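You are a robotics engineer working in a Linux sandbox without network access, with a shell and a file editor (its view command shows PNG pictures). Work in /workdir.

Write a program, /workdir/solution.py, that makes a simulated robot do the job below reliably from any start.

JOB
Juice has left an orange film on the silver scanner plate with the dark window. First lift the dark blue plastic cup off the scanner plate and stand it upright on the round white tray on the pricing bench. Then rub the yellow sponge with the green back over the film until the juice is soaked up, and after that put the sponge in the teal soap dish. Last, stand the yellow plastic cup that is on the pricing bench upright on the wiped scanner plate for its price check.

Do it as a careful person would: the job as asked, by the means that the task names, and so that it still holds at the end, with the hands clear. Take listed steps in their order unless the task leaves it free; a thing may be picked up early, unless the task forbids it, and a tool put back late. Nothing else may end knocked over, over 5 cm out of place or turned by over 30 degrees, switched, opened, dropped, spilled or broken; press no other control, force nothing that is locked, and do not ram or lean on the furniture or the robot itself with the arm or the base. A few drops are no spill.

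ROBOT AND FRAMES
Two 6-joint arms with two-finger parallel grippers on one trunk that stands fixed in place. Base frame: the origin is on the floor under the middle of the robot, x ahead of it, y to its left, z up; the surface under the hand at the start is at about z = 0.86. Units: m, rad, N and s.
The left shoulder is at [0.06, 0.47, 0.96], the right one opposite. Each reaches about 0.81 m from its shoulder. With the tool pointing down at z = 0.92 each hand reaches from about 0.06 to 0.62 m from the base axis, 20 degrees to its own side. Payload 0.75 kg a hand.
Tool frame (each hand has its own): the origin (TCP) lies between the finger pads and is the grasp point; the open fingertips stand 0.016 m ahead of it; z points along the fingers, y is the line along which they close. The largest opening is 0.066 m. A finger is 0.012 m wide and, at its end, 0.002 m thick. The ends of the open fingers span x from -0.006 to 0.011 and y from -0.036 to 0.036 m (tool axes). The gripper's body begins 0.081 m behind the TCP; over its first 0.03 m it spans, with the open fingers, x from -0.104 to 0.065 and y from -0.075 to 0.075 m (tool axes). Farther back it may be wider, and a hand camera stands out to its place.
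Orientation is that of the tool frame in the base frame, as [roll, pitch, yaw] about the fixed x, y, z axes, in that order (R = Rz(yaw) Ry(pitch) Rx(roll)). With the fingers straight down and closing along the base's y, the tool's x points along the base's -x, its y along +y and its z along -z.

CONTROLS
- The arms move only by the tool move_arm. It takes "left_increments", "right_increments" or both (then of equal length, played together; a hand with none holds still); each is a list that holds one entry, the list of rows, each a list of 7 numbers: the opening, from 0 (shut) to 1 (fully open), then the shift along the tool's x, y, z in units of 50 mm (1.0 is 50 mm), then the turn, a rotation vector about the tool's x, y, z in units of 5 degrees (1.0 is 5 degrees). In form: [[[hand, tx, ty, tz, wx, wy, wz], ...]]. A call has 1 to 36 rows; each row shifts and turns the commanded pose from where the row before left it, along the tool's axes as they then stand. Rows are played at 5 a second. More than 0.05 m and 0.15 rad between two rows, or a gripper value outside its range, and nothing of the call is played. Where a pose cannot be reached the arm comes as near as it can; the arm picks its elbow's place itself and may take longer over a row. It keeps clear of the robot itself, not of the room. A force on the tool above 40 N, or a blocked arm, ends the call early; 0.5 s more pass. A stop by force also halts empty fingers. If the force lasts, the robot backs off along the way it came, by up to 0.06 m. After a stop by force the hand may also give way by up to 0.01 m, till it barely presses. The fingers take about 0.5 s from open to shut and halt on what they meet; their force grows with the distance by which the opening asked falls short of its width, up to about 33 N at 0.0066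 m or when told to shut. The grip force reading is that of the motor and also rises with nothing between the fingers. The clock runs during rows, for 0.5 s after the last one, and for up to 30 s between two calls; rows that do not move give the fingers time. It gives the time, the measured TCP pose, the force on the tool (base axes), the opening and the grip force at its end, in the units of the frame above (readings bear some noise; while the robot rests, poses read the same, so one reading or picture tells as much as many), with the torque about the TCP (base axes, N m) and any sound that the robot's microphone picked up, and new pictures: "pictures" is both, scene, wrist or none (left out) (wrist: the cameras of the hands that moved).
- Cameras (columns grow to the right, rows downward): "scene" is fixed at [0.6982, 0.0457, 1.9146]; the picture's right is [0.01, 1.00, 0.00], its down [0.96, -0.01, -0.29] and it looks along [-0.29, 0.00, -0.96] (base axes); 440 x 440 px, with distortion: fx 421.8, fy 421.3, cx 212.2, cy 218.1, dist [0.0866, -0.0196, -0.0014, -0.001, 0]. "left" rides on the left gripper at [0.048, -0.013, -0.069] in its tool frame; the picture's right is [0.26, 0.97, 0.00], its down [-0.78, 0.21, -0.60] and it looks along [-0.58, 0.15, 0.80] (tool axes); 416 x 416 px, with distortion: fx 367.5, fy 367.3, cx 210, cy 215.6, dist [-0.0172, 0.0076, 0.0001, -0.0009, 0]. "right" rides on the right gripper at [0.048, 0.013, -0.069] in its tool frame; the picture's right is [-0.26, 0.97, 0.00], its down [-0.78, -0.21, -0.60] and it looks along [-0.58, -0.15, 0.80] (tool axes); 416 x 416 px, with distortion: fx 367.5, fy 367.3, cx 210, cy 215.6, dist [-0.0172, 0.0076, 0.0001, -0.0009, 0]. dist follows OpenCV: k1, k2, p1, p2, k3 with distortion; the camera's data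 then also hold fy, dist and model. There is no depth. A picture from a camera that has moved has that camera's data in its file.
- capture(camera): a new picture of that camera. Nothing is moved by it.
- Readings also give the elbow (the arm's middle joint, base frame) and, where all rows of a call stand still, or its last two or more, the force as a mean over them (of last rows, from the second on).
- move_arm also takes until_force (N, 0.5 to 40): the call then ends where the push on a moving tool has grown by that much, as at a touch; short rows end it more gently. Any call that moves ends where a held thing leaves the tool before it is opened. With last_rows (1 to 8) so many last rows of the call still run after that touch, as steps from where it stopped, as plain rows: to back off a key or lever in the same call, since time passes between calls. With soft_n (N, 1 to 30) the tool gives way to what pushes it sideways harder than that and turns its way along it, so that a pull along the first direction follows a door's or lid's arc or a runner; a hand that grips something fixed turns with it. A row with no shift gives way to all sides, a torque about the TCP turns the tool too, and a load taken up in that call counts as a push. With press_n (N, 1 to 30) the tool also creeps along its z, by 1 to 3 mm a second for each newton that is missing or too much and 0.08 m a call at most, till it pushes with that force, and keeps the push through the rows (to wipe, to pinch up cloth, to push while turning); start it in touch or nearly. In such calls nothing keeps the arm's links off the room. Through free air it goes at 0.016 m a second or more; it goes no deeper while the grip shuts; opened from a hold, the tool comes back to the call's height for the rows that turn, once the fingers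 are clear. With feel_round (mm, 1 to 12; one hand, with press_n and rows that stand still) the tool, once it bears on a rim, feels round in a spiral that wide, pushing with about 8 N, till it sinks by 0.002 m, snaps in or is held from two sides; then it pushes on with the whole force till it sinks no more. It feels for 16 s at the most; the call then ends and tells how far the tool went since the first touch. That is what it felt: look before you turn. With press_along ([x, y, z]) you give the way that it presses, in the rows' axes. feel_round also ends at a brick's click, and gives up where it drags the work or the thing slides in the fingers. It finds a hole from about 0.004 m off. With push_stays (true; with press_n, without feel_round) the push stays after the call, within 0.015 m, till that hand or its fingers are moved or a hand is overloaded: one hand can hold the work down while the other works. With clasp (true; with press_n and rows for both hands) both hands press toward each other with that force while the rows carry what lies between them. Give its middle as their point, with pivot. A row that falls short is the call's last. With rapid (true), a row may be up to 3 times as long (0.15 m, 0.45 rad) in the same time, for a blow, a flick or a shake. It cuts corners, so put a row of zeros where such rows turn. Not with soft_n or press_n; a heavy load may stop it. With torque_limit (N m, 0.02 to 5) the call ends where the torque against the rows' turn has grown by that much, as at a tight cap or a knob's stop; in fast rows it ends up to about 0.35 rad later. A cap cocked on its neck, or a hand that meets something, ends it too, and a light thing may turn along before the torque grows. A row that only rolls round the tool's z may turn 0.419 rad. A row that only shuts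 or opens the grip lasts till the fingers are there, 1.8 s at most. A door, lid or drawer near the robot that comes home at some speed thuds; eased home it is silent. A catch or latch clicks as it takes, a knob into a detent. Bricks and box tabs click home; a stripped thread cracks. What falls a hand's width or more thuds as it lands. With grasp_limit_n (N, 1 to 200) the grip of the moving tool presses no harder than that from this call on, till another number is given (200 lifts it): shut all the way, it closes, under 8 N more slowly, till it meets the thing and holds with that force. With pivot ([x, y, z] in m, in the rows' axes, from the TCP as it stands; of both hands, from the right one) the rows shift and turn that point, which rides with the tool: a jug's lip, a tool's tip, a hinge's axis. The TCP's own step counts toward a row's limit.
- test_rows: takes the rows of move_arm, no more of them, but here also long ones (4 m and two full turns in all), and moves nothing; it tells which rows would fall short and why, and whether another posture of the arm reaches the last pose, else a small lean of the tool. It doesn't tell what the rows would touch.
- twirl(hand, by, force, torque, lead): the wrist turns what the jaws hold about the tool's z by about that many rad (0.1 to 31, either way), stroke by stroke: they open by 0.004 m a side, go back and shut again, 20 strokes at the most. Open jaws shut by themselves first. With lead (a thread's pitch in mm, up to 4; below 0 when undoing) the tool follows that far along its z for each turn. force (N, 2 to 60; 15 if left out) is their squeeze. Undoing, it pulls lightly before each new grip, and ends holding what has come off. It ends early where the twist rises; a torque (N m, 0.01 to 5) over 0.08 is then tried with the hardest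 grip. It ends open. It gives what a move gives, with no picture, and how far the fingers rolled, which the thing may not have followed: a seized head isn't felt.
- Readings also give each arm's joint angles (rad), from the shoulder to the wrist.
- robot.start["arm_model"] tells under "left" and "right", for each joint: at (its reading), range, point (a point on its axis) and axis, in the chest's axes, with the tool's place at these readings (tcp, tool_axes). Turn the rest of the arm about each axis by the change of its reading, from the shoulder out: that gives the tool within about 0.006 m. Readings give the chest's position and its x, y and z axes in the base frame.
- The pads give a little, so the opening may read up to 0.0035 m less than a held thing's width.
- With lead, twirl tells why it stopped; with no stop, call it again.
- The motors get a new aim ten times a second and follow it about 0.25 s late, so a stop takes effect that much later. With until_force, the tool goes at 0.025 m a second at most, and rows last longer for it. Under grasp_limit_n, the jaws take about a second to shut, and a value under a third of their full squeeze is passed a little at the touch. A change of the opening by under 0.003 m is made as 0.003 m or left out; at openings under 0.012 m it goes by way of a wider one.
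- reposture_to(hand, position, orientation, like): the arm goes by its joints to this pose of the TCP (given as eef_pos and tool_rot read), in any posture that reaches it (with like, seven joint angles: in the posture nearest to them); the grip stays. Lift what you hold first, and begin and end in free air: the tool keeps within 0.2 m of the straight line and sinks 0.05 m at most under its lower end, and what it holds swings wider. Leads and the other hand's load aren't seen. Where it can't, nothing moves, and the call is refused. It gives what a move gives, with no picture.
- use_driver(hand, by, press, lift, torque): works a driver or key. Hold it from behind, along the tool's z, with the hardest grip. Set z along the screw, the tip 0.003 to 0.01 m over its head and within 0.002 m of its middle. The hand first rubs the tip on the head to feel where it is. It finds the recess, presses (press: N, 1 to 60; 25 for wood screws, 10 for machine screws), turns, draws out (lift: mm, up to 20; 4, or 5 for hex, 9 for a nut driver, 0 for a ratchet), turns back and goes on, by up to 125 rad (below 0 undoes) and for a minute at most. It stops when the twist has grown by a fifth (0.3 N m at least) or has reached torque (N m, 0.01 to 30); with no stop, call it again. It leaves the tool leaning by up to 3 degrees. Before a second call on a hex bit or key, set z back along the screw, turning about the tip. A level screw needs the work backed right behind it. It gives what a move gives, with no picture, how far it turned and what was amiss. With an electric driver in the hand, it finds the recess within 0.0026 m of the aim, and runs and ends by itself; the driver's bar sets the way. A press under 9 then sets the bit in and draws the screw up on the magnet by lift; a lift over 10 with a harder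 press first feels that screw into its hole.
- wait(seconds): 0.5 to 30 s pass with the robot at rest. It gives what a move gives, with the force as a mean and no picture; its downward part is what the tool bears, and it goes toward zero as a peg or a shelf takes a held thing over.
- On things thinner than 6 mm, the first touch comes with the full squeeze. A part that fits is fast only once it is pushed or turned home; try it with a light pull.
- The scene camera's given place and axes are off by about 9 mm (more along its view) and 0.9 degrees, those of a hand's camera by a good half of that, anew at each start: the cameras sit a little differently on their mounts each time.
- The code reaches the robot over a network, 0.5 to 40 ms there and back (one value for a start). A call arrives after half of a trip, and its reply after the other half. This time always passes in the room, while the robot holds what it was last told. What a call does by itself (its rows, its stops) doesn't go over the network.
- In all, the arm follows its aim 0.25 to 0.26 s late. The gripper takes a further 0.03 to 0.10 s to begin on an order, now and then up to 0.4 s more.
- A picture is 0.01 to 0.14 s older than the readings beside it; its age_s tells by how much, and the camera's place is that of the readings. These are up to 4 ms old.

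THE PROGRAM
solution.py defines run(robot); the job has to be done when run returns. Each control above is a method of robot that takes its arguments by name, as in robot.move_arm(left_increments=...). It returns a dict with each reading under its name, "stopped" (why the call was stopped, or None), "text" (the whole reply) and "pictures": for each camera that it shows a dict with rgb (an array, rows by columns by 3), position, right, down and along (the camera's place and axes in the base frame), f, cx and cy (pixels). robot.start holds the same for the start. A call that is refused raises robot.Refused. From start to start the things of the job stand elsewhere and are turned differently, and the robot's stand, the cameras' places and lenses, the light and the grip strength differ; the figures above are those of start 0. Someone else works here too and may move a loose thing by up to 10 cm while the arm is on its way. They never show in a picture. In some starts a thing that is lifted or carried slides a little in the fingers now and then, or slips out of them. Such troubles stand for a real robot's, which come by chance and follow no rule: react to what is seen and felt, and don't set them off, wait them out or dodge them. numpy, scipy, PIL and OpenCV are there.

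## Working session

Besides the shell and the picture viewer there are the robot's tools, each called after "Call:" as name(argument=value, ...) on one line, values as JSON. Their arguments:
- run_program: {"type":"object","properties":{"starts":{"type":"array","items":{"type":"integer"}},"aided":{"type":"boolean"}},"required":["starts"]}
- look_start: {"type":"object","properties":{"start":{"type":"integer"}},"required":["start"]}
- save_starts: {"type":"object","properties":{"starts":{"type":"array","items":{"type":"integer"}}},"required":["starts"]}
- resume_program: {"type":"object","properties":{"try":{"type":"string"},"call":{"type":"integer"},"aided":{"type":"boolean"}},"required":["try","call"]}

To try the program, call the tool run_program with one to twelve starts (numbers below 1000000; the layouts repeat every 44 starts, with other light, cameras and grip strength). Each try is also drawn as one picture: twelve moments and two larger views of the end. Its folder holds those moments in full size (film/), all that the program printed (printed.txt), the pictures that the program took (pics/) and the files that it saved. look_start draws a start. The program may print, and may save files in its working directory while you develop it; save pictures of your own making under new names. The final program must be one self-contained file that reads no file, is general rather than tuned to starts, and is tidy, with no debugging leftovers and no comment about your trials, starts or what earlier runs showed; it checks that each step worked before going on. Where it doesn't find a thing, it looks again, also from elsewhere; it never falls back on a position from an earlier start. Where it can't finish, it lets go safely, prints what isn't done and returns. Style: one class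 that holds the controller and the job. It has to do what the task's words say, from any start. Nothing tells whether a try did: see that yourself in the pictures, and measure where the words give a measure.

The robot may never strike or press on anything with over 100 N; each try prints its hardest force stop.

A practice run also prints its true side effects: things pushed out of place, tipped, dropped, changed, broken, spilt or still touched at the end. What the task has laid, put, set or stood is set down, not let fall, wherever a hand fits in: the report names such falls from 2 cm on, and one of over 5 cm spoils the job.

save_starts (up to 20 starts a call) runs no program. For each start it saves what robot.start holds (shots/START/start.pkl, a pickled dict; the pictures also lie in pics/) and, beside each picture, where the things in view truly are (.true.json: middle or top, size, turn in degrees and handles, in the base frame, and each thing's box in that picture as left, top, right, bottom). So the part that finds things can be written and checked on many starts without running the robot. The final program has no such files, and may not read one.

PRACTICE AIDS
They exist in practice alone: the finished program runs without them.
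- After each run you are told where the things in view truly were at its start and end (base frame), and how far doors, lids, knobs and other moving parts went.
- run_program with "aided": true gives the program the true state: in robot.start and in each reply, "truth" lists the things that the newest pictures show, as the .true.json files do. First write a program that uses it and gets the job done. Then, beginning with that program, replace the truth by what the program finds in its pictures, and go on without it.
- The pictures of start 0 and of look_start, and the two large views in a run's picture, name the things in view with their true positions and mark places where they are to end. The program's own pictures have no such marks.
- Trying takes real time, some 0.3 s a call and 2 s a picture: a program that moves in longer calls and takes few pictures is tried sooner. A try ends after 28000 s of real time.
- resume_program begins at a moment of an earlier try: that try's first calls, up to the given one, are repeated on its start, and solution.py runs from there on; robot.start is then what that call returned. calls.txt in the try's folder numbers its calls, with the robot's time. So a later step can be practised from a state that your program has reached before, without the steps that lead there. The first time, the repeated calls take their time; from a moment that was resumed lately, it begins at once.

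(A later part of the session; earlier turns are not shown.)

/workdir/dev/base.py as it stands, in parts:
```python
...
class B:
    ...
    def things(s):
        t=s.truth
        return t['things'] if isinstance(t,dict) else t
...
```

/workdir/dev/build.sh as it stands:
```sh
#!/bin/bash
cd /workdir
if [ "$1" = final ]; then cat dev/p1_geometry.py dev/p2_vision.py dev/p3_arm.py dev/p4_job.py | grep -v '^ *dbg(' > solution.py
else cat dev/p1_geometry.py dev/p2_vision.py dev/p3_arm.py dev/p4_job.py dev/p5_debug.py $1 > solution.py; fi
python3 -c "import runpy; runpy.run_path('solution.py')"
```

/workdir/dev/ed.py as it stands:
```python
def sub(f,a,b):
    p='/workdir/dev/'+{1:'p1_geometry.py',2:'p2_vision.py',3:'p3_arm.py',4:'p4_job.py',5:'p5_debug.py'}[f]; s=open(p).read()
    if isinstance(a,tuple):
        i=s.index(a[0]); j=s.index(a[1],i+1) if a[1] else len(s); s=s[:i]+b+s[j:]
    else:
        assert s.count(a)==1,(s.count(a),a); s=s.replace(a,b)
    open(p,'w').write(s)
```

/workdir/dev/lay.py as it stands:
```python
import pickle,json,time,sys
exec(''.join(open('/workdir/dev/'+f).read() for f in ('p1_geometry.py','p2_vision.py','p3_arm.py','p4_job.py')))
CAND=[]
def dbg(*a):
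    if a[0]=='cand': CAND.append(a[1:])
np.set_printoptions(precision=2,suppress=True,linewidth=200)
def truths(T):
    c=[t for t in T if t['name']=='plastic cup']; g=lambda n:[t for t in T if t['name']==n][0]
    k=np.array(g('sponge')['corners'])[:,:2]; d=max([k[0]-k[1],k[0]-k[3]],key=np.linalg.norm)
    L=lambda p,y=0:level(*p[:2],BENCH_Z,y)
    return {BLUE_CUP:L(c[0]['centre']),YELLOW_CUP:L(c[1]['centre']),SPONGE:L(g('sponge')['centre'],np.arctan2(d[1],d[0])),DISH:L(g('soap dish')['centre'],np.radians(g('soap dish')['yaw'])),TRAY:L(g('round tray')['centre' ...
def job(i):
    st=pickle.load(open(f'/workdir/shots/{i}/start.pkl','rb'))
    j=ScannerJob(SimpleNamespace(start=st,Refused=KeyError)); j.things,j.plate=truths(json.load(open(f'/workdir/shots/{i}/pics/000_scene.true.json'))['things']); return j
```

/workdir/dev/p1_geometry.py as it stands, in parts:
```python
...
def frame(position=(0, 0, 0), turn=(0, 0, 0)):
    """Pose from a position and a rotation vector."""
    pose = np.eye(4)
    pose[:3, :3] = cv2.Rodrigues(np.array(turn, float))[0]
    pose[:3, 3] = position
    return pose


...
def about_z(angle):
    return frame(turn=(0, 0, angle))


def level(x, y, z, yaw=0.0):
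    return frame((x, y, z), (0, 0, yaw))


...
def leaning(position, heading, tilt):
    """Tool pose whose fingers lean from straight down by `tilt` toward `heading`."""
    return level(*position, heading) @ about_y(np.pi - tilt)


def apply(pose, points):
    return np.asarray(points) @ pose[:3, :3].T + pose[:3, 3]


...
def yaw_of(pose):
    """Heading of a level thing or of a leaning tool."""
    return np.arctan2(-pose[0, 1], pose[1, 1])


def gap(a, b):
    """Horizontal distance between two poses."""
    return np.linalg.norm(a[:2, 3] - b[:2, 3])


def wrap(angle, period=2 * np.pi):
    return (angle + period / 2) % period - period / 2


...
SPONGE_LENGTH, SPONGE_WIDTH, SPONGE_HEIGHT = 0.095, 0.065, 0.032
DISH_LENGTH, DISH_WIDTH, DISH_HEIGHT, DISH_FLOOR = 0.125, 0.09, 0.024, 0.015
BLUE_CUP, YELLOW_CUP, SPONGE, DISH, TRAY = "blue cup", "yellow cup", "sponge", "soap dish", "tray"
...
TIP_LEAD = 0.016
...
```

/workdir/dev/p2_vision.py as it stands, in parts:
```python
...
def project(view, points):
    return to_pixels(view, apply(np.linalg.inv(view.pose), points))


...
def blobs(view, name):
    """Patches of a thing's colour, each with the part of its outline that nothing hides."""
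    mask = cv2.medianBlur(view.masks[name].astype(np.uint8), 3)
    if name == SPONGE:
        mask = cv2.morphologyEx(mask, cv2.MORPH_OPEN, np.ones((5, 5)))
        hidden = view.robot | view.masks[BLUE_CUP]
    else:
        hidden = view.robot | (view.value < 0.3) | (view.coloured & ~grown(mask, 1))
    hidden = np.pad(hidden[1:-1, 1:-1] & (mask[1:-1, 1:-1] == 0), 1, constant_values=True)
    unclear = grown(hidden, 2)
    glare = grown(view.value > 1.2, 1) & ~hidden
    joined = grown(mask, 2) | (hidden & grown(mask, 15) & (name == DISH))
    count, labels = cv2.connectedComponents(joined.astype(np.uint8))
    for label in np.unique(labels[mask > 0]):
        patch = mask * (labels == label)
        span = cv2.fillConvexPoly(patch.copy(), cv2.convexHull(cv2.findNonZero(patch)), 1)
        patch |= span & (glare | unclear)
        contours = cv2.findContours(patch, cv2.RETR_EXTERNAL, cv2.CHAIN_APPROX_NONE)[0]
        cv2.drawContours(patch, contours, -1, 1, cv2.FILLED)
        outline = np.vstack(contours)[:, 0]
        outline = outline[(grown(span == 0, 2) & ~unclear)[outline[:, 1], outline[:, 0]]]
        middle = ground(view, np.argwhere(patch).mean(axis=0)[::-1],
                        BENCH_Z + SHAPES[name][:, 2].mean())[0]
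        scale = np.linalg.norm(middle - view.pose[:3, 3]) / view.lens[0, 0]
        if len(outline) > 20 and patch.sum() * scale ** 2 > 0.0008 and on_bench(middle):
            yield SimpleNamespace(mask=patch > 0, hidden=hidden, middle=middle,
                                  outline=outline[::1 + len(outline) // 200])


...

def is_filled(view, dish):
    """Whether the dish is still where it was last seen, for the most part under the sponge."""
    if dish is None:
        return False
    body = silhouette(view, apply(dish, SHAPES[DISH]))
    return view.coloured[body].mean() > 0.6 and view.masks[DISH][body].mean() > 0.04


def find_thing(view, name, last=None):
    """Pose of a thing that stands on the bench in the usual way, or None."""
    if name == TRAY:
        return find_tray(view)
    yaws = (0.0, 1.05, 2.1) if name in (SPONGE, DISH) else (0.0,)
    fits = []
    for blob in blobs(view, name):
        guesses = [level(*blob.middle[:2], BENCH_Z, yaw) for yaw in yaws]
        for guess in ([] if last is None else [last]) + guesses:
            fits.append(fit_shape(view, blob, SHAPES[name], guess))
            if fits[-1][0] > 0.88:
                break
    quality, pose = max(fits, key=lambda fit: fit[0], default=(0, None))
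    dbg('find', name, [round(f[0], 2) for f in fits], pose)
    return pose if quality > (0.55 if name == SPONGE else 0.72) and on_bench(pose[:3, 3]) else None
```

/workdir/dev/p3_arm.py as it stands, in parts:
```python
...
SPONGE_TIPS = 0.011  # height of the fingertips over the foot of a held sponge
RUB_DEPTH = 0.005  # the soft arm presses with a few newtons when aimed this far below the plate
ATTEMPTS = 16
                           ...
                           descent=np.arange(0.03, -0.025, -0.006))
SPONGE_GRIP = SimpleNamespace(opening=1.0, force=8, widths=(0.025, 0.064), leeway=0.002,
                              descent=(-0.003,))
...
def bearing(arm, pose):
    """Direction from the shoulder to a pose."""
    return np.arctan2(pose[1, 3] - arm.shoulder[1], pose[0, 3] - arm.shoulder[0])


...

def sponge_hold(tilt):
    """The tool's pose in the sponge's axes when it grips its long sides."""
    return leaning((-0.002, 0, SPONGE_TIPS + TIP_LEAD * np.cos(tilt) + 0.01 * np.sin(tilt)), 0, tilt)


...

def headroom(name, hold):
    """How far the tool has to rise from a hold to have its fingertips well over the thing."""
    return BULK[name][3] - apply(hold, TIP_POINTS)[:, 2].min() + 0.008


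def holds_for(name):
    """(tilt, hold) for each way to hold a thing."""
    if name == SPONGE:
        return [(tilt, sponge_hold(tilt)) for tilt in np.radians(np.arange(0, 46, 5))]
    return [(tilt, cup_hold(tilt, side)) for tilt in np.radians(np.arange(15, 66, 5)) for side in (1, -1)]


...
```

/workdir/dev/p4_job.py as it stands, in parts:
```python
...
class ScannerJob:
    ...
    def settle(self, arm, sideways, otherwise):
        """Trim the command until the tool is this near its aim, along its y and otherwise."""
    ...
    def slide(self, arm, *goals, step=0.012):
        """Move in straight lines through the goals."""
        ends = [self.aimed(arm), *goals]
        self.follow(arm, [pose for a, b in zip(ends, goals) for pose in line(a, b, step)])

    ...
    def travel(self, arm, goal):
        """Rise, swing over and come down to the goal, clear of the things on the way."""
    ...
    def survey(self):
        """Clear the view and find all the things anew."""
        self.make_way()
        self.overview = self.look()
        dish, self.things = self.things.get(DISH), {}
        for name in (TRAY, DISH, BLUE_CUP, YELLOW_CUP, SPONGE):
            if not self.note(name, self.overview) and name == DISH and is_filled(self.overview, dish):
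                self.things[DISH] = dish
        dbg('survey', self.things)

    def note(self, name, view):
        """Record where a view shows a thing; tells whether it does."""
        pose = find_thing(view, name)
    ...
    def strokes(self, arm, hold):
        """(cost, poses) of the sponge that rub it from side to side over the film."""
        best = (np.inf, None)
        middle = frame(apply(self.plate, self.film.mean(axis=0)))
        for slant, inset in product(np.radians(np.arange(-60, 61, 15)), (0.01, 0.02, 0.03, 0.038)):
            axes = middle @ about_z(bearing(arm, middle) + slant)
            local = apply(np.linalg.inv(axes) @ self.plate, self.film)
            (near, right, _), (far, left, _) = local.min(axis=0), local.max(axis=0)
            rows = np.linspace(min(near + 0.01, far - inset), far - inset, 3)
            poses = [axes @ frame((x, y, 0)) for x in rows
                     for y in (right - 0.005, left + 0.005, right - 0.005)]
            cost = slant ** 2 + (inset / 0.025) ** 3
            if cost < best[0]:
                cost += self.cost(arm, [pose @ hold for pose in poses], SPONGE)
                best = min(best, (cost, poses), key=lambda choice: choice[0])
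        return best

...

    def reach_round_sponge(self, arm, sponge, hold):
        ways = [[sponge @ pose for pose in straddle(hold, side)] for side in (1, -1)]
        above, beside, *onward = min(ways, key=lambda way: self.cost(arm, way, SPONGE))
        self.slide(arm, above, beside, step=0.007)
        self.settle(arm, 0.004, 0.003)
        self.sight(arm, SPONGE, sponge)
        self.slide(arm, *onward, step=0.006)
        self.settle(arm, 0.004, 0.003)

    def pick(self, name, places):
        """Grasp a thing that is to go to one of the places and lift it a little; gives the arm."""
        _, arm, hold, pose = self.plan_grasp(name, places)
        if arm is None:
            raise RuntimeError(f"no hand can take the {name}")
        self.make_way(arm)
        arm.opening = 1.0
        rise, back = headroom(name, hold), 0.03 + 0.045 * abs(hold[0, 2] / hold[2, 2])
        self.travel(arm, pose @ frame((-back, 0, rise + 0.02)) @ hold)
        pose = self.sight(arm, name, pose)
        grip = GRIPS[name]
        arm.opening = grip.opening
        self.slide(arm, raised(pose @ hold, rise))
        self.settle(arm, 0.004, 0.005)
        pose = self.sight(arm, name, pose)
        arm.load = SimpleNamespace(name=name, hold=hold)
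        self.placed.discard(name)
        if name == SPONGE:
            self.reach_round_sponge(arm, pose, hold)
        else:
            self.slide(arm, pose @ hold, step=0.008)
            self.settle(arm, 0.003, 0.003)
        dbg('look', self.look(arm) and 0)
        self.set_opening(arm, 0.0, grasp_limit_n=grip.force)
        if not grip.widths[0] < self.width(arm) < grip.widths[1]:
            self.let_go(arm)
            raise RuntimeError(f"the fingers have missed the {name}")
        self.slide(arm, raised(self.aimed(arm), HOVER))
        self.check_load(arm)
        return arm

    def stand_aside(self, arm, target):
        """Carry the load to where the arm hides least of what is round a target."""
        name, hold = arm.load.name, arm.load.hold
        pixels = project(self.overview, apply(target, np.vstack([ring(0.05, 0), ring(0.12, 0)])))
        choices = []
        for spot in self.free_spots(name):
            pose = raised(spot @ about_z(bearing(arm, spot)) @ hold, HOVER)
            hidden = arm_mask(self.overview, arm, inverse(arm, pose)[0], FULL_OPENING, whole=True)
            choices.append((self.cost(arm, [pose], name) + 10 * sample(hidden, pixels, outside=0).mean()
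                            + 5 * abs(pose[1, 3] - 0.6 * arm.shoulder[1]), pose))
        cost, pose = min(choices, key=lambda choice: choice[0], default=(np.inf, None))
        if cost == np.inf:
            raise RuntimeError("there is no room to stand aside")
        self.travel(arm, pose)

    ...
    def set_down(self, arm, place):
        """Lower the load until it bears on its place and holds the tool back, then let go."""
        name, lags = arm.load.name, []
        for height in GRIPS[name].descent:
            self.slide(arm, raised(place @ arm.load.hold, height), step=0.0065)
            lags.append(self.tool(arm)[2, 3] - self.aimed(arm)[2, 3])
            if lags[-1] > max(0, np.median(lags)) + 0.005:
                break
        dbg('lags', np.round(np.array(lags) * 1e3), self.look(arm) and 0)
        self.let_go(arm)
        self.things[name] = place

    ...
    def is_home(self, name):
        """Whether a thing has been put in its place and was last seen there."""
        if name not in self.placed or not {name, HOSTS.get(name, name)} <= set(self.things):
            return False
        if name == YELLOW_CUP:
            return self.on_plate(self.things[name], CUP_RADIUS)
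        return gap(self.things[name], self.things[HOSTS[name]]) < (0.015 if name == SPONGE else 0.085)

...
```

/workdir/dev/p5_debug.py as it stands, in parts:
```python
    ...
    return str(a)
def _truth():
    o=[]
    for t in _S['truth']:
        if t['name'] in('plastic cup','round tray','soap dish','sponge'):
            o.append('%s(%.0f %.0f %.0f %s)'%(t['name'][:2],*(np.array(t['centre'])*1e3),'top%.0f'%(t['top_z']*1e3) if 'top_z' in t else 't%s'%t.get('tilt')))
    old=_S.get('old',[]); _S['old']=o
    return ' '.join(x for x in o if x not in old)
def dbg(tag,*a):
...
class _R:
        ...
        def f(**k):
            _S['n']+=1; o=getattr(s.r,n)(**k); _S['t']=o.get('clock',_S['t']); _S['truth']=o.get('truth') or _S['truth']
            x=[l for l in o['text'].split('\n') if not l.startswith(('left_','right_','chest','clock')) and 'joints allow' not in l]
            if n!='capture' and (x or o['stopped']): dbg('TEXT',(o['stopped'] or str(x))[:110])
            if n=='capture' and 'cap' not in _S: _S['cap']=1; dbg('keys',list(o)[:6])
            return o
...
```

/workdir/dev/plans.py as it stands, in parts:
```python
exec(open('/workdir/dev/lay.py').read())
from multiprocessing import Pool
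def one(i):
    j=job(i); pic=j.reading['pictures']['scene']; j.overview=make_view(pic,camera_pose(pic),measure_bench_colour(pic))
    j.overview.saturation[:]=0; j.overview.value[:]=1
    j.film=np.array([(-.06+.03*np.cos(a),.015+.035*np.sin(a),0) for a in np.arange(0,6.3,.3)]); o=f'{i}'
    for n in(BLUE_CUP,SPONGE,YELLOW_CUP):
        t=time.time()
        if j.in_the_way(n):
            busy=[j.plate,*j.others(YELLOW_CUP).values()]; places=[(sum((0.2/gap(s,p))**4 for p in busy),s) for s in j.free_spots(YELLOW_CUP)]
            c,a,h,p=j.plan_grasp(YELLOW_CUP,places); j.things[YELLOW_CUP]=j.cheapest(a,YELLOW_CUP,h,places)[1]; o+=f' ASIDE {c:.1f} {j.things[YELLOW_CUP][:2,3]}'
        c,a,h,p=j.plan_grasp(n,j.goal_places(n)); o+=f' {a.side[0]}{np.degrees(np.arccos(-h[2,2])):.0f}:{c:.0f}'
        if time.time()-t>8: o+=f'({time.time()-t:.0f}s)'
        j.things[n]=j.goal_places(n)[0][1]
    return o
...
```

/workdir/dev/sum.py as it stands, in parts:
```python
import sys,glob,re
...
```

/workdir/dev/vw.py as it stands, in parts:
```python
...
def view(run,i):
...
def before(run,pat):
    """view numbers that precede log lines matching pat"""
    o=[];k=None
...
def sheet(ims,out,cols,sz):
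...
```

```bash
cd /workdir && mkdir -p dev/v1 && cp dev/p[1-5]_*.py dev/v1/ && python3 - <<'E'
exec(open('dev/ed.py').read())
sub(3,('def sponge_hold(tilt):','def headroom('),'''def sponge_hold(tilt, side):
    """The tool's pose in the sponge's axes when it pinches a corner; it is too wide elsewhere."""
    corner = level(-SPONGE_LENGTH / 2, -side * SPONGE_WIDTH / 2, SPONGE_TIPS, side * np.pi / 4)
    sin, cos = np.sin(tilt), np.cos(tilt)
    return corner @ leaning((SPONGE_BITE - 0.008 * sin, 0, TIP_LEAD * cos + 0.01 * sin), 0, tilt)


''')
sub(3,"        return [(tilt, sponge_hold(tilt)) for tilt in np.radians(np.arange(0, 46, 5))]","        return [(tilt, sponge_hold(tilt, side)) for tilt in np.radians(np.arange(0, 46, 5)) for side in (1, -1)]")
sub(3,"RUB_DEPTH =","SPONGE_BITE = 0.019  # how far in from its corner the sponge is pinched\nRUB_DEPTH =")
sub(3,"widths=(0.025, 0.064)","widths=(0.006, 0.045)")
sub(4,("    def reach_round_sponge","    def pick("),"")
sub(4,'''        self.travel(arm, pose @ frame((-back, 0, rise + 0.02)) @ hold)
''','''        self.travel(arm, pose @ frame(apply(about_z(yaw_of(hold)), (-back, 0, rise + 0.02))) @ hold)
''')
sub(4,'''        if name == SPONGE:
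            self.reach_round_sponge(arm, pose, hold)
        else:
            self.slide(arm, pose @ hold, step=0.008)
            self.settle(arm, 0.003, 0.003)
''','''        self.slide(arm, pose @ hold, step=0.008)
        self.settle(arm, 0.003, 0.003)
''')
sub(4,"axes = middle @ about_z(bearing(arm, middle) + slant)","axes = middle @ about_z(bearing(arm, middle) + slant)")
sub(4,"poses = [axes @ frame((x, y, 0)) for x in rows","poses = [axes @ level(x, y, 0, -yaw_of(hold)) for x in rows")
sub(4,"spot @ about_z(bearing(arm, spot)) @ hold","spot @ about_z(bearing(arm, spot) - yaw_of(hold)) @ hold")
sub(5,"""'top%.0f'%(t['top_z']*1e3) if""","""'top%.0f y%s'%(t['top_z']*1e3,t.get('turn_deg',t.get('turn',''))) if""")
E
dev/build.sh && time python3 dev/plans.py; python3 -c "
import json,glob
print([t for t in json.load(open(sorted(glob.glob('/workdir/shots/*/pics/*scene.true.json'))[0])) if 'sponge' in t['name']])" 2>&1 | tail -3
```

```text
0 l45:3 l20:1 l40:2 | 1 r40:2 l35:2 l50:5 | 2 l45:2 l10:0 l35:1 | 3 l40:2 l10:0 l35:1 | 4 l50:4 l20:0 l45:3 | 5 l50:5 l15:0 l40:2 | 6 r30:1 r35:2 l60:10 | 7 r45:3 l30:1 l50:5 | 8 l55:8 l25:1 l40:2 | 9 l50:4 l20:1 l40:2 | 10 l50:4 l25:1 l50:4 | 11 l40:3 l25:1 l40:2 | 12 l40:2 l15:0 l40:2 | 13 l40:2 l20:1 l40:2 | 14 r45:3 l30:2 l50:5 | 15 l40:3 l15:0 l40:2 | 16 l40:2 l15:0 l40:2 | 17 l40:2 l15:0 l40:2 | 18 l35:2 l15:0 l40:2 | 19 r55:5 l20:0 l45:3 | 20 l40:2 l25:1 l45:3 | 21 l35:2 l15:0 l40:2 | 22 l40:2 l20:1 l45:3 | 23 r25:0 r35:2 l60:10 | 24 l50:6 l15:0 l40:2 | 25 l35:2 l15:0 l40:2 | 26 r60:6 l20:1 l45:3 | 27 r40:2 l30:2 l50:5 | 28 l60:8 l15:0 l40:2 | 29 l55:7 l15:0 l40:2 | 30 l50:5 l15:0 l40:2 | 31 r45:3 ASIDE 0.6 [0.3  0.52] l30:1 l50:4 | 32 r45:3 l30:3 l50:5 | 33 l35:2 l10:0 l35:1 | 34 l40:2 l15:0 l40:2 | 35 r45:3 l30:1 l50:5 | 36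 l45:2 l10:0 l35:1 | 37 r45:3 l30:2 l50:4 | 38 l45:3 l20:1 l40:2 | 39 l55:6 l20:1 l40:2
    print([t for t in json.load(open(sorted(glob.glob('/workdir/shots/*/pics/*scene.true.json'))[0])) if 'sponge' in t['name']])
                                                                                                                     ~^^^^^^^^
TypeError: string indices must be integers, not 'str'
real	0m27.752s
user	0m53.693s
sys	0m0.256s
```

```bash
cd /workdir && python3 -c "
import pickle,glob
V=pickle.load(open(glob.glob('runs/013_*start28')[0]+'/views.pkl','rb'))
print([t for t in V[0]['truth'] if t['name'] in ('sponge','soap dish','plastic cup')])"; cat dev/show.py dev/vw.py
```

```text
[{'name': 'plastic cup', 'centre': [0.563, 0.108, 0.912], 'size': [0.074, 0.072, 0.1], 'yaw': -40.0, 'tilt': 0, 'foot_top_z': [0.862, 0.962]}, {'name': 'sponge', 'centre': [0.453, 0.126, 0.876], 'corners': [[0.486, 0.169, 0.889], [0.426, 0.173, 0.863], [0.42, 0.083, 0.863], [0.48, 0.079, 0.877]], 'top_z': 0.892}, {'name': 'soap dish', 'centre': [0.372, 0.401, 0.872], 'size': [0.125, 0.09, 0.024], 'yaw': -118.0, 'tilt': 0, 'foot_top_z': [0.86, 0.884]}, {'name': 'plastic cup', 'centre': [0.682, 0.369, 0.91], 'size': [0.074, 0.072, 0.1], 'yaw': 16.0, 'tilt': 0, 'foot_top_z': [0.86, 0.96]}]
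"""usage: show.py RUN out.png cols size idx...  (views by number from views.pkl; robot mask outlined)"""
import sys,pickle,cv2,numpy as np
run,out,cols,sz=sys.argv[1],sys.argv[2],int(sys.argv[3]),int(sys.argv[4]); T=[]; C={}
for a in sys.argv[5:]:
    r,i=a.split(':') if ':' in a else (run,a)
    if r not in C: C[r]=pickle.load(open(f'runs/{r}/views.pkl','rb'))
    v=C[r][int(i)]; im=v['pic']['rgb'][...,::-1].copy()
    m=np.unpackbits(v['robot'])[:im.shape[0]*im.shape[1]].reshape(im.shape[:2])
    cv2.drawContours(im,cv2.findContours(m,cv2.RETR_LIST,1)[0],-1,(0,0,255),1)
    im=cv2.resize(im,(sz,sz),interpolation=cv2.INTER_AREA); cv2.putText(im,a,(3,14),0,.5,(255,0,255),1); T.append(im)
while len(T)%cols: T.append(T[0]*0)
cv2.imwrite(out,np.vstack([np.hstack(T[i:i+cols]) for i in range(0,len(T),cols)]))
exec(open('/workdir/dev/lay.py').read())
import glob,re
_C={}
def V(run):
    if run not in _C: _C[run]=pickle.load(open(f'/workdir/runs/{run}/views.pkl','rb'))
    return _C[run]
def view(run,i):
    d=V(run)[i]; v=make_view(d['pic'],d['pose'],d['bench']); v.robot=np.unpackbits(d['robot'])[:v.value.size].reshape(v.value.shape)>0; v.d=d; return v
def before(run,pat):
    """view numbers that precede log lines matching pat"""
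    o=[];k=None
    for l in open(f'/workdir/runs/{run}/log.txt'):
        m=re.search(r'view #(\d+)',l)
        if m: k=int(m[1])
        if re.search(pat,l): o.append(k)
    return o
def sheet(ims,out,cols,sz):
    T=[]
    for t,im in ims:
        im=cv2.resize(np.ascontiguousarray(im[...,::-1]),(sz,sz),interpolation=cv2.INTER_AREA); cv2.putText(im,str(t),(3,14),0,.45,(255,0,255),1); T.append(im)
    while len(T)%cols: T.append(T[0]*0)
    cv2.imwrite(out,np.vstack([np.hstack(T[i:i+cols]) for i in range(0,len(T),cols)]))
def outl(im,m,c):
    im=im.copy(); cv2.drawContours(im,cv2.findContours(m.astype(np.uint8),cv2.RETR_LIST,1)[0],-1,c,1); return im
```

```bash
cd /workdir && python3 - <<'E'
exec(open('dev/ed.py').read())
sub(5,"""'top%.0f y%s'%(t['top_z']*1e3,t.get('turn_deg',t.get('turn',''))) if""","""'top%.0f y%.0f'%(t['top_z']*1e3,_syaw(t)) if""")
sub(5,"def _truth():","""def _syaw(t):
    c=np.array(t['corners'])[:,:2]; a=c[0]-c[1]+c[3]-c[2]; b=c[0]-c[3]+c[1]-c[2]; d=a if a@a>b@b else b
    return np.degrees(wrap(np.arctan2(d[1],d[0]),np.pi))
def _truth():""")
sub(2,('def is_filled(','def find_thing('),'')
sub(4,('        dish, self.things = self.things.get(DISH), {}',"        dbg('survey'"),'''        dish, self.things = self.things.get(DISH), {}
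        for name in (TRAY, DISH, BLUE_CUP, YELLOW_CUP, SPONGE):
            self.note(name, self.overview)
        if (dish is not None and DISH not in self.things and SPONGE in self.things
                and gap(self.things[SPONGE], dish) < DISH_LENGTH / 2):
            self.things[DISH] = dish  # the sponge covers it
            self.note(SPONGE, self.overview)
''')
sub(4,"(0.015 if name == SPONGE else 0.085)","(0.02 if name == SPONGE else 0.085)")
sub(4,"if lags[-1] > max(0, np.median(lags)) + 0.005:","if lags[-1] > max(0, np.median(lags)) + (0.011 if height > 0.001 else 0.005):")
sub(3,"SPONGE_GRIP = SimpleNamespace(opening=1.0,","SPONGE_GRIP = SimpleNamespace(opening=0.9,")
E
dev/build.sh
```

```text
(no output)
```

Call:
run_program(starts=[28,63,0,1,6,12], aided=true)

```text
start 28: the program ran to its end; ended at 323 s after 145 calls; force stops 0; side effects: none; picture: runs/018_start28/film.png
truly, at the start (base frame, m): plastic cup middle [0.563, 0.108, 0.912], turned -40.0 degrees; round tray middle [0.343, -0.249, 0.876], turned -2.0 degrees; sponge middle [0.453, 0.126, 0.876]; soap dish middle [0.372, 0.401, 0.872], turned -118.0 degrees; plastic cup middle [0.682, 0.369, 0.91], turned 16.0 degrees; scanner plate top [0.66, 0.15, 0.862], turned -90.0 degrees; tea towel middle [0.593, -0.7, 0.863], its own corners [[0.473, -0.863, 0.861], [0.478, -0.861, 0.863], [0.477, -0.854, 0.864], [0.478, -0.85, 0.866]], 27% lying open; promotion sticker middle [0.538, -0.415, 0.861], turned -94.0 degrees; backing card middle [0.54, -0.38, 0.86], turned -94.0 degrees; promotion sticker middle [0.542, -0.345, 0.861], turned -94.0 degrees
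truly, at the end (base frame, m): plastic cup middle [0.323, -0.224, 0.913], turned 9.0 degrees; round tray middle [0.344, -0.251, 0.876], turned -2.0 degrees; sponge middle [0.366, 0.407, 0.891]; soap dish middle [0.368, 0.408, 0.872], turned -115.0 degrees; plastic cup middle [0.667, 0.145, 0.912], turned 26.0 degrees; tea towel middle [0.593, -0.7, 0.863], its own corners [[0.473, -0.863, 0.861], [0.478, -0.861, 0.863], [0.477, -0.854, 0.864], [0.478, -0.85, 0.866]], 27% lying open
truly, parts that move: price checker switch turns from -12 (shut) to 12 (open) degrees: 12 at the start, 12 to 12 on the way, 12 at the end; print key slides from 0 (shut) to 3 (open) mm: -0 at the start, -0 to -0 on the way, -0 at the end; printer lid turns from 0 (shut) to 95 (open) degrees: -0 at the start, -0 to -0 on the way, -0 at the end; barcode scanner trigger turns from 0 (shut) to 12 (open) degrees: -0 at the start, -0 to -0 on the way, -0 at the end; clear key slides from 0 (shut) to 3 (open) mm: -0 at the start, -0 to -0 on the way, -0 at the end

start 63: the program ran to its end; ended at 364 s after 155 calls; force stops 0; side effects: none; picture: runs/018_start63/film.png
truly, at the start (base frame, m): plastic cup middle [0.56, 0.04, 0.912], turned -90.0 degrees; round tray middle [0.319, -0.236, 0.876], turned 86.0 degrees; sponge middle [0.271, 0.097, 0.876]; soap dish middle [0.418, 0.156, 0.872], turned -71.0 degrees; plastic cup middle [0.631, 0.409, 0.91], turned 83.0 degrees; scanner plate top [0.66, 0.1, 0.862], turned -90.0 degrees
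truly, at the end (base frame, m): plastic cup middle [0.297, -0.201, 0.913], turned -160.0 degrees; round tray middle [0.319, -0.236, 0.876], turned 86.0 degrees; sponge middle [0.413, 0.154, 0.891]; soap dish middle [0.412, 0.156, 0.872], turned -65.0 degrees; plastic cup middle [0.645, 0.11, 0.912], turned 33.0 degrees; scanner plate top [0.66, 0.1, 0.862], turned -90.0 degrees; tea towel middle [0.593, -0.75, 0.863], its own corners [[0.473, -0.913, 0.861], [0.478, -0.911, 0.863], [0.477, -0.905, 0.864], [0.477, -0.9, 0.866]], 27% lying open; promotion sticker middle [0.537, -0.465, 0.861], turned -94.0 degrees
truly, parts that move: barcode scanner trigger turns from 0 (shut) to 12 (open) degrees: -0 at the start, -0 to -0 on the way, -0 at the end; print key slides from 0 (shut) to 3 (open) mm: -0 at the start, -0 to -0 on the way, -0 at the end; printer lid turns from 0 (shut) to 95 (open) degrees: -0 at the start, -0 to -0 on the way, -0 at the end; clear key slides from 0 (shut) to 3 (open) mm: -0 at the start, -0 to -0 on the way, -0 at the end; price checker switch turns from -12 (shut) to 12 (open) degrees: 12 at the start, 12 to 12 on the way, 12 at the end; ink pad lid turns from 0 (shut) to 180 (open) degrees: 180 at the start, 180 to 180 on the way, 180 at the end; left stock cupboard door turns from 0 (shut) to 108 (open) degrees: 0 at the start, 0 to 0 on the way, 0 at the end

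start 0: the program ran to its end; ended at 363 s after 150 calls; force stops 0; side effects: none; picture: runs/018_start0/film.png
truly, at the start (base frame, m): plastic cup middle [0.564, 0.103, 0.912], turned -119.0 degrees; round tray middle [0.331, -0.19, 0.876], turned -7.0 degrees; sponge middle [0.283, 0.178, 0.876]; soap dish middle [0.316, 0.335, 0.872], turned -158.0 degrees; plastic cup middle [0.583, 0.353, 0.91], turned 96.0 degrees; scanner plate top [0.66, 0.15, 0.862], turned -90.0 degrees
truly, at the end (base frame, m): plastic cup middle [0.335, -0.179, 0.913], turned -114.0 degrees; round tray middle [0.331, -0.19, 0.876], turned -7.0 degrees; sponge middle [0.325, 0.335, 0.892]; soap dish middle [0.315, 0.337, 0.872], turned -159.0 degrees; plastic cup middle [0.672, 0.139, 0.912], turned 108.0 degrees; scanner plate top [0.66, 0.15, 0.862], turned -90.0 degrees; tea towel middle [0.593, -0.7, 0.863], its own corners [[0.473, -0.863, 0.861], [0.478, -0.861, 0.863], [0.477, -0.854, 0.864], [0.478, -0.85, 0.866]], 27% lying open
truly, parts that move: barcode scanner trigger turns from 0 (shut) to 12 (open) degrees: -0 at the start, -0 to -0 on the way, -0 at the end; price checker switch turns from -12 (shut) to 12 (open) degrees: 12 at the start, 12 to 12 on the way, 12 at the end; print key slides from 0 (shut) to 3 (open) mm: -0 at the start, -0 to -0 on the way, -0 at the end; printer lid turns from 0 (shut) to 95 (open) degrees: -0 at the start, -0 to -0 on the way, -0 at the end; clear key slides from 0 (shut) to 3 (open) mm: -0 at the start, -0 to -0 on the way, -0 at the end; top label chest drawer slides from 0 (shut) to 655 (open) mm: 0 at the start, 0 to 0 on the way, 0 at the end

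start 1: the program ran to its end; ended at 376 s after 158 calls; force stops 0; side effects: none; picture: runs/018_start1/film.png
truly, at the start (base frame, m): plastic cup middle [0.555, -0.016, 0.912], turned -91.0 degrees; round tray middle [0.325, -0.292, 0.876], turned 17.0 degrees; sponge middle [0.321, 0.027, 0.876]; soap dish middle [0.41, 0.239, 0.872], turned -98.0 degrees; plastic cup middle [0.547, 0.273, 0.91], turned 56.0 degrees; scanner plate top [0.66, 0.05, 0.862], turned -90.0 degrees
truly, at the end (base frame, m): plastic cup middle [0.334, -0.303, 0.913], turned 159.0 degrees; round tray middle [0.325, -0.292, 0.876], turned 17.0 degrees; sponge middle [0.41, 0.242, 0.891]; soap dish middle [0.408, 0.239, 0.872], turned -100.0 degrees; plastic cup middle [0.643, 0.069, 0.912], turned -1.0 degrees; scanner plate top [0.66, 0.05, 0.862], turned -90.0 degrees; promotion sticker middle [0.537, -0.515, 0.861], turned -94.0 degrees; backing card middle [0.54, -0.48, 0.86], turned -94.0 degrees; tea towel middle [0.593, -0.8, 0.863], its own corners [[0.473, -0.963, 0.861], [0.478, -0.961, 0.863], [0.477, -0.955, 0.864], [0.477, -0.95, 0.866]], 27% lying open; promotion sticker middle [0.542, -0.445, 0.861], turned -94.0 degrees
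truly, parts that move: print key slides from 0 (shut) to 3 (open) mm: -0 at the start, -0 to -0 on the way, -0 at the end; printer lid turns from 0 (shut) to 95 (open) degrees: -0 at the start, -0 to -0 on the way, -0 at the end; clear key slides from 0 (shut) to 3 (open) mm: -0 at the start, -0 to -0 on the way, -0 at the end; price checker switch turns from -12 (shut) to 12 (open) degrees: 12 at the start, 12 to 12 on the way, 12 at the end; barcode scanner trigger turns from 0 (shut) to 12 (open) degrees: -0 at the start, -0 to -0 on the way, -0 at the end

start 6: the program ran to its end; ended at 404 s after 154 calls; force stops 0; side effects: none; picture: runs/018_start6/film.png
truly, at the start (base frame, m): plastic cup middle [0.577, -0.113, 0.912], turned 67.0 degrees; round tray middle [0.393, -0.357, 0.876], turned 91.0 degrees; sponge middle [0.366, -0.021, 0.876]; soap dish middle [0.484, 0.028, 0.873], turned -89.0 degrees; plastic cup middle [0.532, 0.213, 0.91], turned 99.0 degrees; scanner plate top [0.66, -0.05, 0.862], turned -90.0 degrees; promotion sticker middle [0.538, -0.615, 0.861], turned -94.0 degrees; backing card middle [0.54, -0.58, 0.86], turned -94.0 degrees; promotion sticker middle [0.542, -0.545, 0.861], turned -94.0 degrees; tea towel middle [0.593, -0.9, 0.863], its own corners [[0.473, -1.063, 0.861], [0.478, -1.061, 0.863], [0.477, -1.054, 0.864], [0.478, -1.05, 0.866]], 27% lying open
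truly, at the end (base frame, m): plastic cup middle [0.406, -0.348, 0.913], turned 71.0 degrees; round tray middle [0.393, -0.357, 0.876], turned 91.0 degrees; sponge middle [0.501, 0.026, 0.891]; soap dish middle [0.502, 0.026, 0.873], turned -59.0 degrees; plastic cup middle [0.633, -0.031, 0.912], turned -14.0 degrees; scanner plate top [0.66, -0.05, 0.862], turned -90.0 degrees; promotion sticker middle [0.538, -0.615, 0.861], turned -94.0 degrees; backing card middle [0.54, -0.58, 0.86], turned -94.0 degrees; promotion sticker middle [0.542, -0.545, 0.861], turned -94.0 degrees
truly, parts that move: print key slides from 0 (shut) to 3 (open) mm: -0 at the start, -0 to -0 on the way, -0 at the end; printer lid turns from 0 (shut) to 95 (open) degrees: -0 at the start, -0 to -0 on the way, -0 at the end; clear key slides from 0 (shut) to 3 (open) mm: -0 at the start, -0 to -0 on the way, -0 at the end; price checker switch turns from -12 (shut) to 12 (open) degrees: 12 at the start, 12 to 12 on the way, 12 at the end; barcode scanner trigger turns from 0 (shut) to 12 (open) degrees: -0 at the start, -0 to -0 on the way, -0 at the end

start 12: the program ran to its end; ended at 331 s after 145 calls; force stops 0; side effects: none; picture: runs/018_start12/film.png
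truly, at the start (base frame, m): plastic cup middle [0.56, 0.09, 0.912], turned -90.0 degrees; round tray middle [0.348, -0.155, 0.876], turned 167.0 degrees; sponge middle [0.262, 0.165, 0.876]; soap dish middle [0.381, 0.425, 0.872], turned 31.0 degrees; plastic cup middle [0.645, 0.353, 0.91], turned 134.0 degrees; scanner plate top [0.66, 0.15, 0.862], turned -90.0 degrees
truly, at the end (base frame, m): plastic cup middle [0.351, -0.151, 0.913], turned -69.0 degrees; round tray middle [0.348, -0.155, 0.876], turned 167.0 degrees; sponge middle [0.373, 0.429, 0.89]; soap dish middle [0.373, 0.428, 0.872], turned 27.0 degrees; plastic cup middle [0.663, 0.146, 0.912], turned 141.0 degrees; tea towel middle [0.593, -0.7, 0.863], its own corners [[0.473, -0.863, 0.861], [0.478, -0.861, 0.863], [0.477, -0.855, 0.864], [0.477, -0.85, 0.866]], 27% lying open
truly, parts that move: barcode scanner trigger turns from 0 (shut) to 12 (open) degrees: -0 at the start, -0 to -0 on the way, -0 at the end; price checker switch turns from -12 (shut) to 12 (open) degrees: 12 at the start, 12 to 12 on the way, 12 at the end; clear key slides from 0 (shut) to 3 (open) mm: -0 at the start, -0 to -0 on the way, -0 at the end; print key slides from 0 (shut) to 3 (open) mm: -0 at the start, -0 to -0 on the way, -0 at the end; printer lid turns from 0 (shut) to 95 (open) degrees: -0 at the start, -0 to -0 on the way, -0 at the end; left stock cupboard door turns from 0 (shut) to 108 (open) degrees: 0 at the start, 0 to 0 on the way, 0 at the end
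```

```bash
cd /workdir && python3 dev/sum.py 018; awk '/STEP soak/,/STEP stand the yel/' runs/018_start6/log.txt | grep -v -e ' settle ' | cut -c1-170
```

```text
0 | film[558 893] ; film[0 0 0] ; DONE
1 | 42:the blue cup is no longer where it was ; film[149 1088] ; film[0 0 0] ; DONE
6 | film[658 771] ; film[0 0 0] ; DONE
12 | film[765 783] ; film[0 0 0] ; DONE
28 | film[570 766] ; film[0 0 0] ; DONE
63 | 45:the blue cup is no longer where it was ; film[856 1202] ; film[0 0 0] ; DONE
61 144s STEP soak up the juice
62 144s view #20 scene 
64 156s follow r 53 (455 -124 1050 y37) e[0.6 -1.2 0.4] r0.5 F[-18 -16 -11] w66.0/0
66 158s view #21 right 
66 158s film [658 771]
      plan [1.7 sponge right 35 1.49 0.209]
68 170s follow r 53 (223 -674 1066 y-51) e[0.8 1.0 -4.1] r0.7 F[8 -8 4] w66.0/0
70 183s follow l 57 (375 95 1046 y-46) e[-0.3 0.2 -4.3] r0.7 F[-19 24 -13] w66.0/0
72 184s view #22 left 
72 184s find soap dish [0.94] (486 30 860 y91)
72 184s gauge (485 29 860 y91) (486 30 860 y91)
      plan [1.7 sponge right 35 1.49 0.209]
74 197s follow l 57 (222 674 1069 y51) e[0.3 -0.3 -1.0] r0.6 F[10 10 5] w66.0/0
77 217s follow r 90 (284 21 941 y-33) e[1.0 1.2 2.6] r0.5 F[-6 -26 -3] w66.0/0
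78 217s view #23 right 
78 217s find sponge [0.99] (369 -20 860 y12)
79 218s follow r 5 (329 -6 923 y-33) e[0.6 0.7 4.4] r0.7 F[7 27 -1] w61.0/0
80 218s view #24 right 
80 218s find sponge [0.99] (368 -19 860 y12)
81 220s follow r 4 (329 -5 890 y-33) e[1.6 1.0 0.8] r0.3 F[-1 -4 4] w61.0/0
82 220s view #25 right 
82 220s look 0
83 224s open r 0.0 (328 -4 887 y-33) e[0.1 1.2 -2.8] r0.1 F[0 1 4] w24.6/5
84 225s follow r 4 (327 -3 931 y-33) e[-0.4 1.6 5.1] r0.9 F[1 -1 -8] w23.0/5
85 225s view #26 right sp(364 -18 911 top934 y12)
85 225s holds 0 (369 -17 901 y12)
87 238s follow r 56 (590 -109 920 y39) e[1.6 0.2 2.9] r0.7 F[19 15 -2] w17.5/5
88 238s view #27 right sp(605 -74 892 top927 y-84) so(505 20 874 t2)
88 238s holds 0 (617 -74 890 y84)
90 250s follow r 49 (621 -81 891 y39) e[3.4 2.5 3.9] r0.9 F[-20 -12 2] w14.3/5
91 251s follow r 3 (622 -84 924 y39) e[1.8 -1.0 2.5] r0.5 F[0 0 -8] w12.6/6
92 251s view #28 right sp(647 -50 897 top927 y85) so(501 25 873 t2)
92 251s holds 0 (648 -49 895 y84)
93 258s follow r 33 (284 -199 925 y52) e[1.9 -0.9 -1.0] r0.6 F[10 9 -4] w12.6/6
94 258s view #29 scene sp(300 -158 898 top928 y-79)
96 269s follow l 45 (537 220 1047 y-83) e[0.7 -0.4 -2.9] r0.4 F[-26 11 -12] w66.0/0
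98 270s view #30 left sp(299 -159 897 top928 y-79)
99 274s follow l 15 (472 125 1047 y-60) e[-0.2 0.4 -3.1] r0.6 F[25 -18 10] w66.0/0
101 275s view #31 left sp(298 -159 898 top928 y-80)
101 275s film [0 0 0]
103 286s follow l 51 (220 674 1070 y52) e[-0.9 1.1 -0.2] r0.6 F[4 7 1] w66.0/0
103 286s STEP put the sponge in the soap dish
104 292s follow r 24 (466 -8 942 y46) e[1.3 -1.3 1.1] r0.5 F[2 2 6] w12.6/5
105 292s view #32 right sp(486 30 914 top944 y-86)
105 292s holds 0 (487 30 912 y91)
106 292s view #33 scene 
106 292s find soap dish [0.93] (501 26 860 y121)
107 298s follow r 24 (284 -198 925 y52) e[2.1 -0.4 -0.4] r0.6 F[6 8 -6] w12.6/5
108 298s view #34 scene sp(299 -158 898 top928 y-79)
108 298s find soap dish [0.94] (503 26 860 y-60)
109 305s follow r 31 (504 -16 941 y75) e[1.8 -0.2 -0.2] r0.4 F[2 2 6] w12.6/5
110 305s view #35 right sp(502 28 913 top944 y-56)
110 305s holds 0 (504 28 911 y120)
111 305s view #36 scene 
111 305s find soap dish [] None
112 312s follow r 31 (284 -199 925 y52) e[1.7 -0.3 -0.7] r0.6 F[9 9 -1] w12.6/5
113 312s view #37 scene sp(299 -159 898 top928 y-79)
113 312s find soap dish [0.94] (503 26 860 y-60)
114 319s follow r 31 (504 -17 940 y75) e[0.7 -1.5 -0.7] r0.6 F[-2 -1 5] w12.6/5
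115 319s view #38 right sp(502 27 913 top943 y-55)
115 319s holds 0 (505 26 911 y120)
116 321s follow r 7 (504 -16 903 y75) e[1.7 -0.7 1.3] r0.6 F[2 1 6] w12.6/5
117 321s view #39 right sp(501 29 889 top907 y-56)
117 321s lags [1.0] 0
119 323s open r 0.9 (505 -16 905 y76) e[0.8 -1.1 1.8] r0.5 F[1 0 0] w59.3/0
120 325s follow r 7 (505 -15 955 y75) e[0.9 -0.9 3.1] r0.6 F[0 0 -8] w59.3/0
121 330s open r 0.0 (506 -16 960 y75) e[0.9 -1.5 8.3] r1.2 F[2 4 -5] w0.0/2
122 330s view #40 right sp(501 26 891 top911 y-56) so(502 26 873 t2)
122 330s release 0 0
124 343s follow r 61 (222 -674 1064 y-51) e[0.5 0.2 -5.6] r0.8 F[8 -8 3] w66.0/0
125 343s view #41 scene 
125 343s find soap dish [0.9] (504 27 860 y-58)
125 343s find blue cup [0.95] (409 -350 860 y-3)
125 343s find yellow cup [0.95] (534 217 860 y-0)
125 343s find sponge [0.84 0.84 0.85 0.2 0.21 0.21 0.04 0.09 0.09 0.69 0.69 0.7] (506 30 860 y127)
125 343s survey tr(398 -357 860 y-0) so(504 27 860 y-58) bl(410 -349 866 y-3) ye(534 217 860 y-0) sp(506 28 875 y127)
125 343s STEP stand the yellow cup on the plate
```

```bash
cd /workdir && cat > dev/spw.py <<'E'
import sys,glob,re
for d in sorted(glob.glob(f'/workdir/runs/{sys.argv[1]}_*'),key=lambda d:int(d.split('start')[1])):
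    o=[];on=False;w=None;sp=None
    for l in open(d+'/log.txt'):
        if 'STEP' in l: on='soak' in l or 'sponge' in l
        if not on: continue
        if 'plan' in l and not o: o.append(' '.join(l.split()[3:5]))
        m=re.search(r' w(-?[\d.]+)/',l)
        if m: w=float(m[1])
        m=re.search(r'sp\((-?\d+) (-?\d+) (\d+) top(\d+) y(-?\d+)',l)
        if m: sp=list(map(int,m.groups()))
        if ' open ' in l and ' 0.0 ' in l and w>1: o.append('G%.0f'%w)
        m=re.search(r'holds 0 \((-?\d+) (-?\d+) (\d+) y(-?\d+)',l)
        if m and sp:
            e=list(map(int,m.groups())); o.append('w%.0f(%d,%d,%d y%d)'%(w,sp[0]-e[0],sp[1]-e[1],sp[2]-e[2]-16,(sp[4]-e[3]+90)%180-90))
    print(d.split('start')[1],' '.join(o))
E
python3 dev/spw.py 018; python3 dev/show.py 018_start6 /tmp/a15.png 4 300 24 25 26 27 28 38 39 40
```

```text
0 left 20 G15 w14(-3,-4,-4 y1) w14(1,-6,-4 y1) w14(1,-5,-6 y1) w14(3,-3,-4 y2)
1 left 35 G17 w14(5,2,-8 y1) w14(4,0,-10 y2) w13(5,-1,-5 y2) w13(5,2,-7 y1)
6 right 35 G25 w23(-5,-1,-6 y0) w18(-12,0,-14 y12) w13(-1,-1,-14 y1) w13(-1,0,-14 y3) w13(-2,0,-14 y4) w13(-3,1,-14 y5)
12 left 15 G26 w23(-1,3,2 y-2) w23(-2,-1,1 y-3) w16(1,-2,-4 y0) w16(5,1,-4 y0)
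28 left 15 G16 w16(1,-1,1 y-1) w16(2,-2,-1 y-1) w16(1,-2,0 y-1) w16(1,-2,-2 y-1)
63 left 25 G26 w19(-12,-2,-1 y2) w19(-11,-5,-1 y3) w16(-10,-7,2 y-3) w16(-11,-4,1 y-2)
```

View /tmp/a15.png

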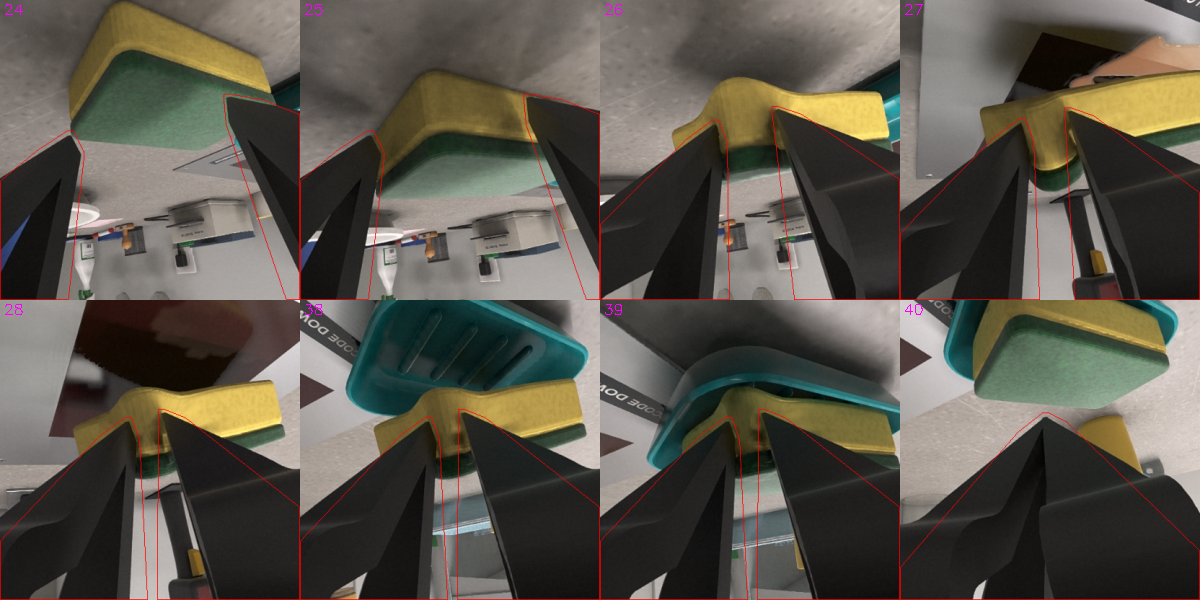

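```bash
cd /workdir && python3 - <<'E'
exec(open('dev/vw.py').read())
ims=[]
for s in (0,1,6,12,28,63):
    r=f'018_start{s}'; a,b=before(r,' film ')
    for i in (a,b):
        v=view(r,i); P=v.d['plate']
        x,y=np.mgrid[-0.15:0.15:0.001,-0.15:0.15:0.001]
        px=project(v,apply(frame(P[:3,3]),np.stack([x,y,0*x],-1))).astype(np.float32)
        ims.append((f'{s}:{i}',cv2.remap(v.d['pic']['rgb'],px[...,0],px[...,1],cv2.INTER_LINEAR)))
sheet(ims,'/tmp/a16.png',4,280)
E
```

```text
(no output)
```

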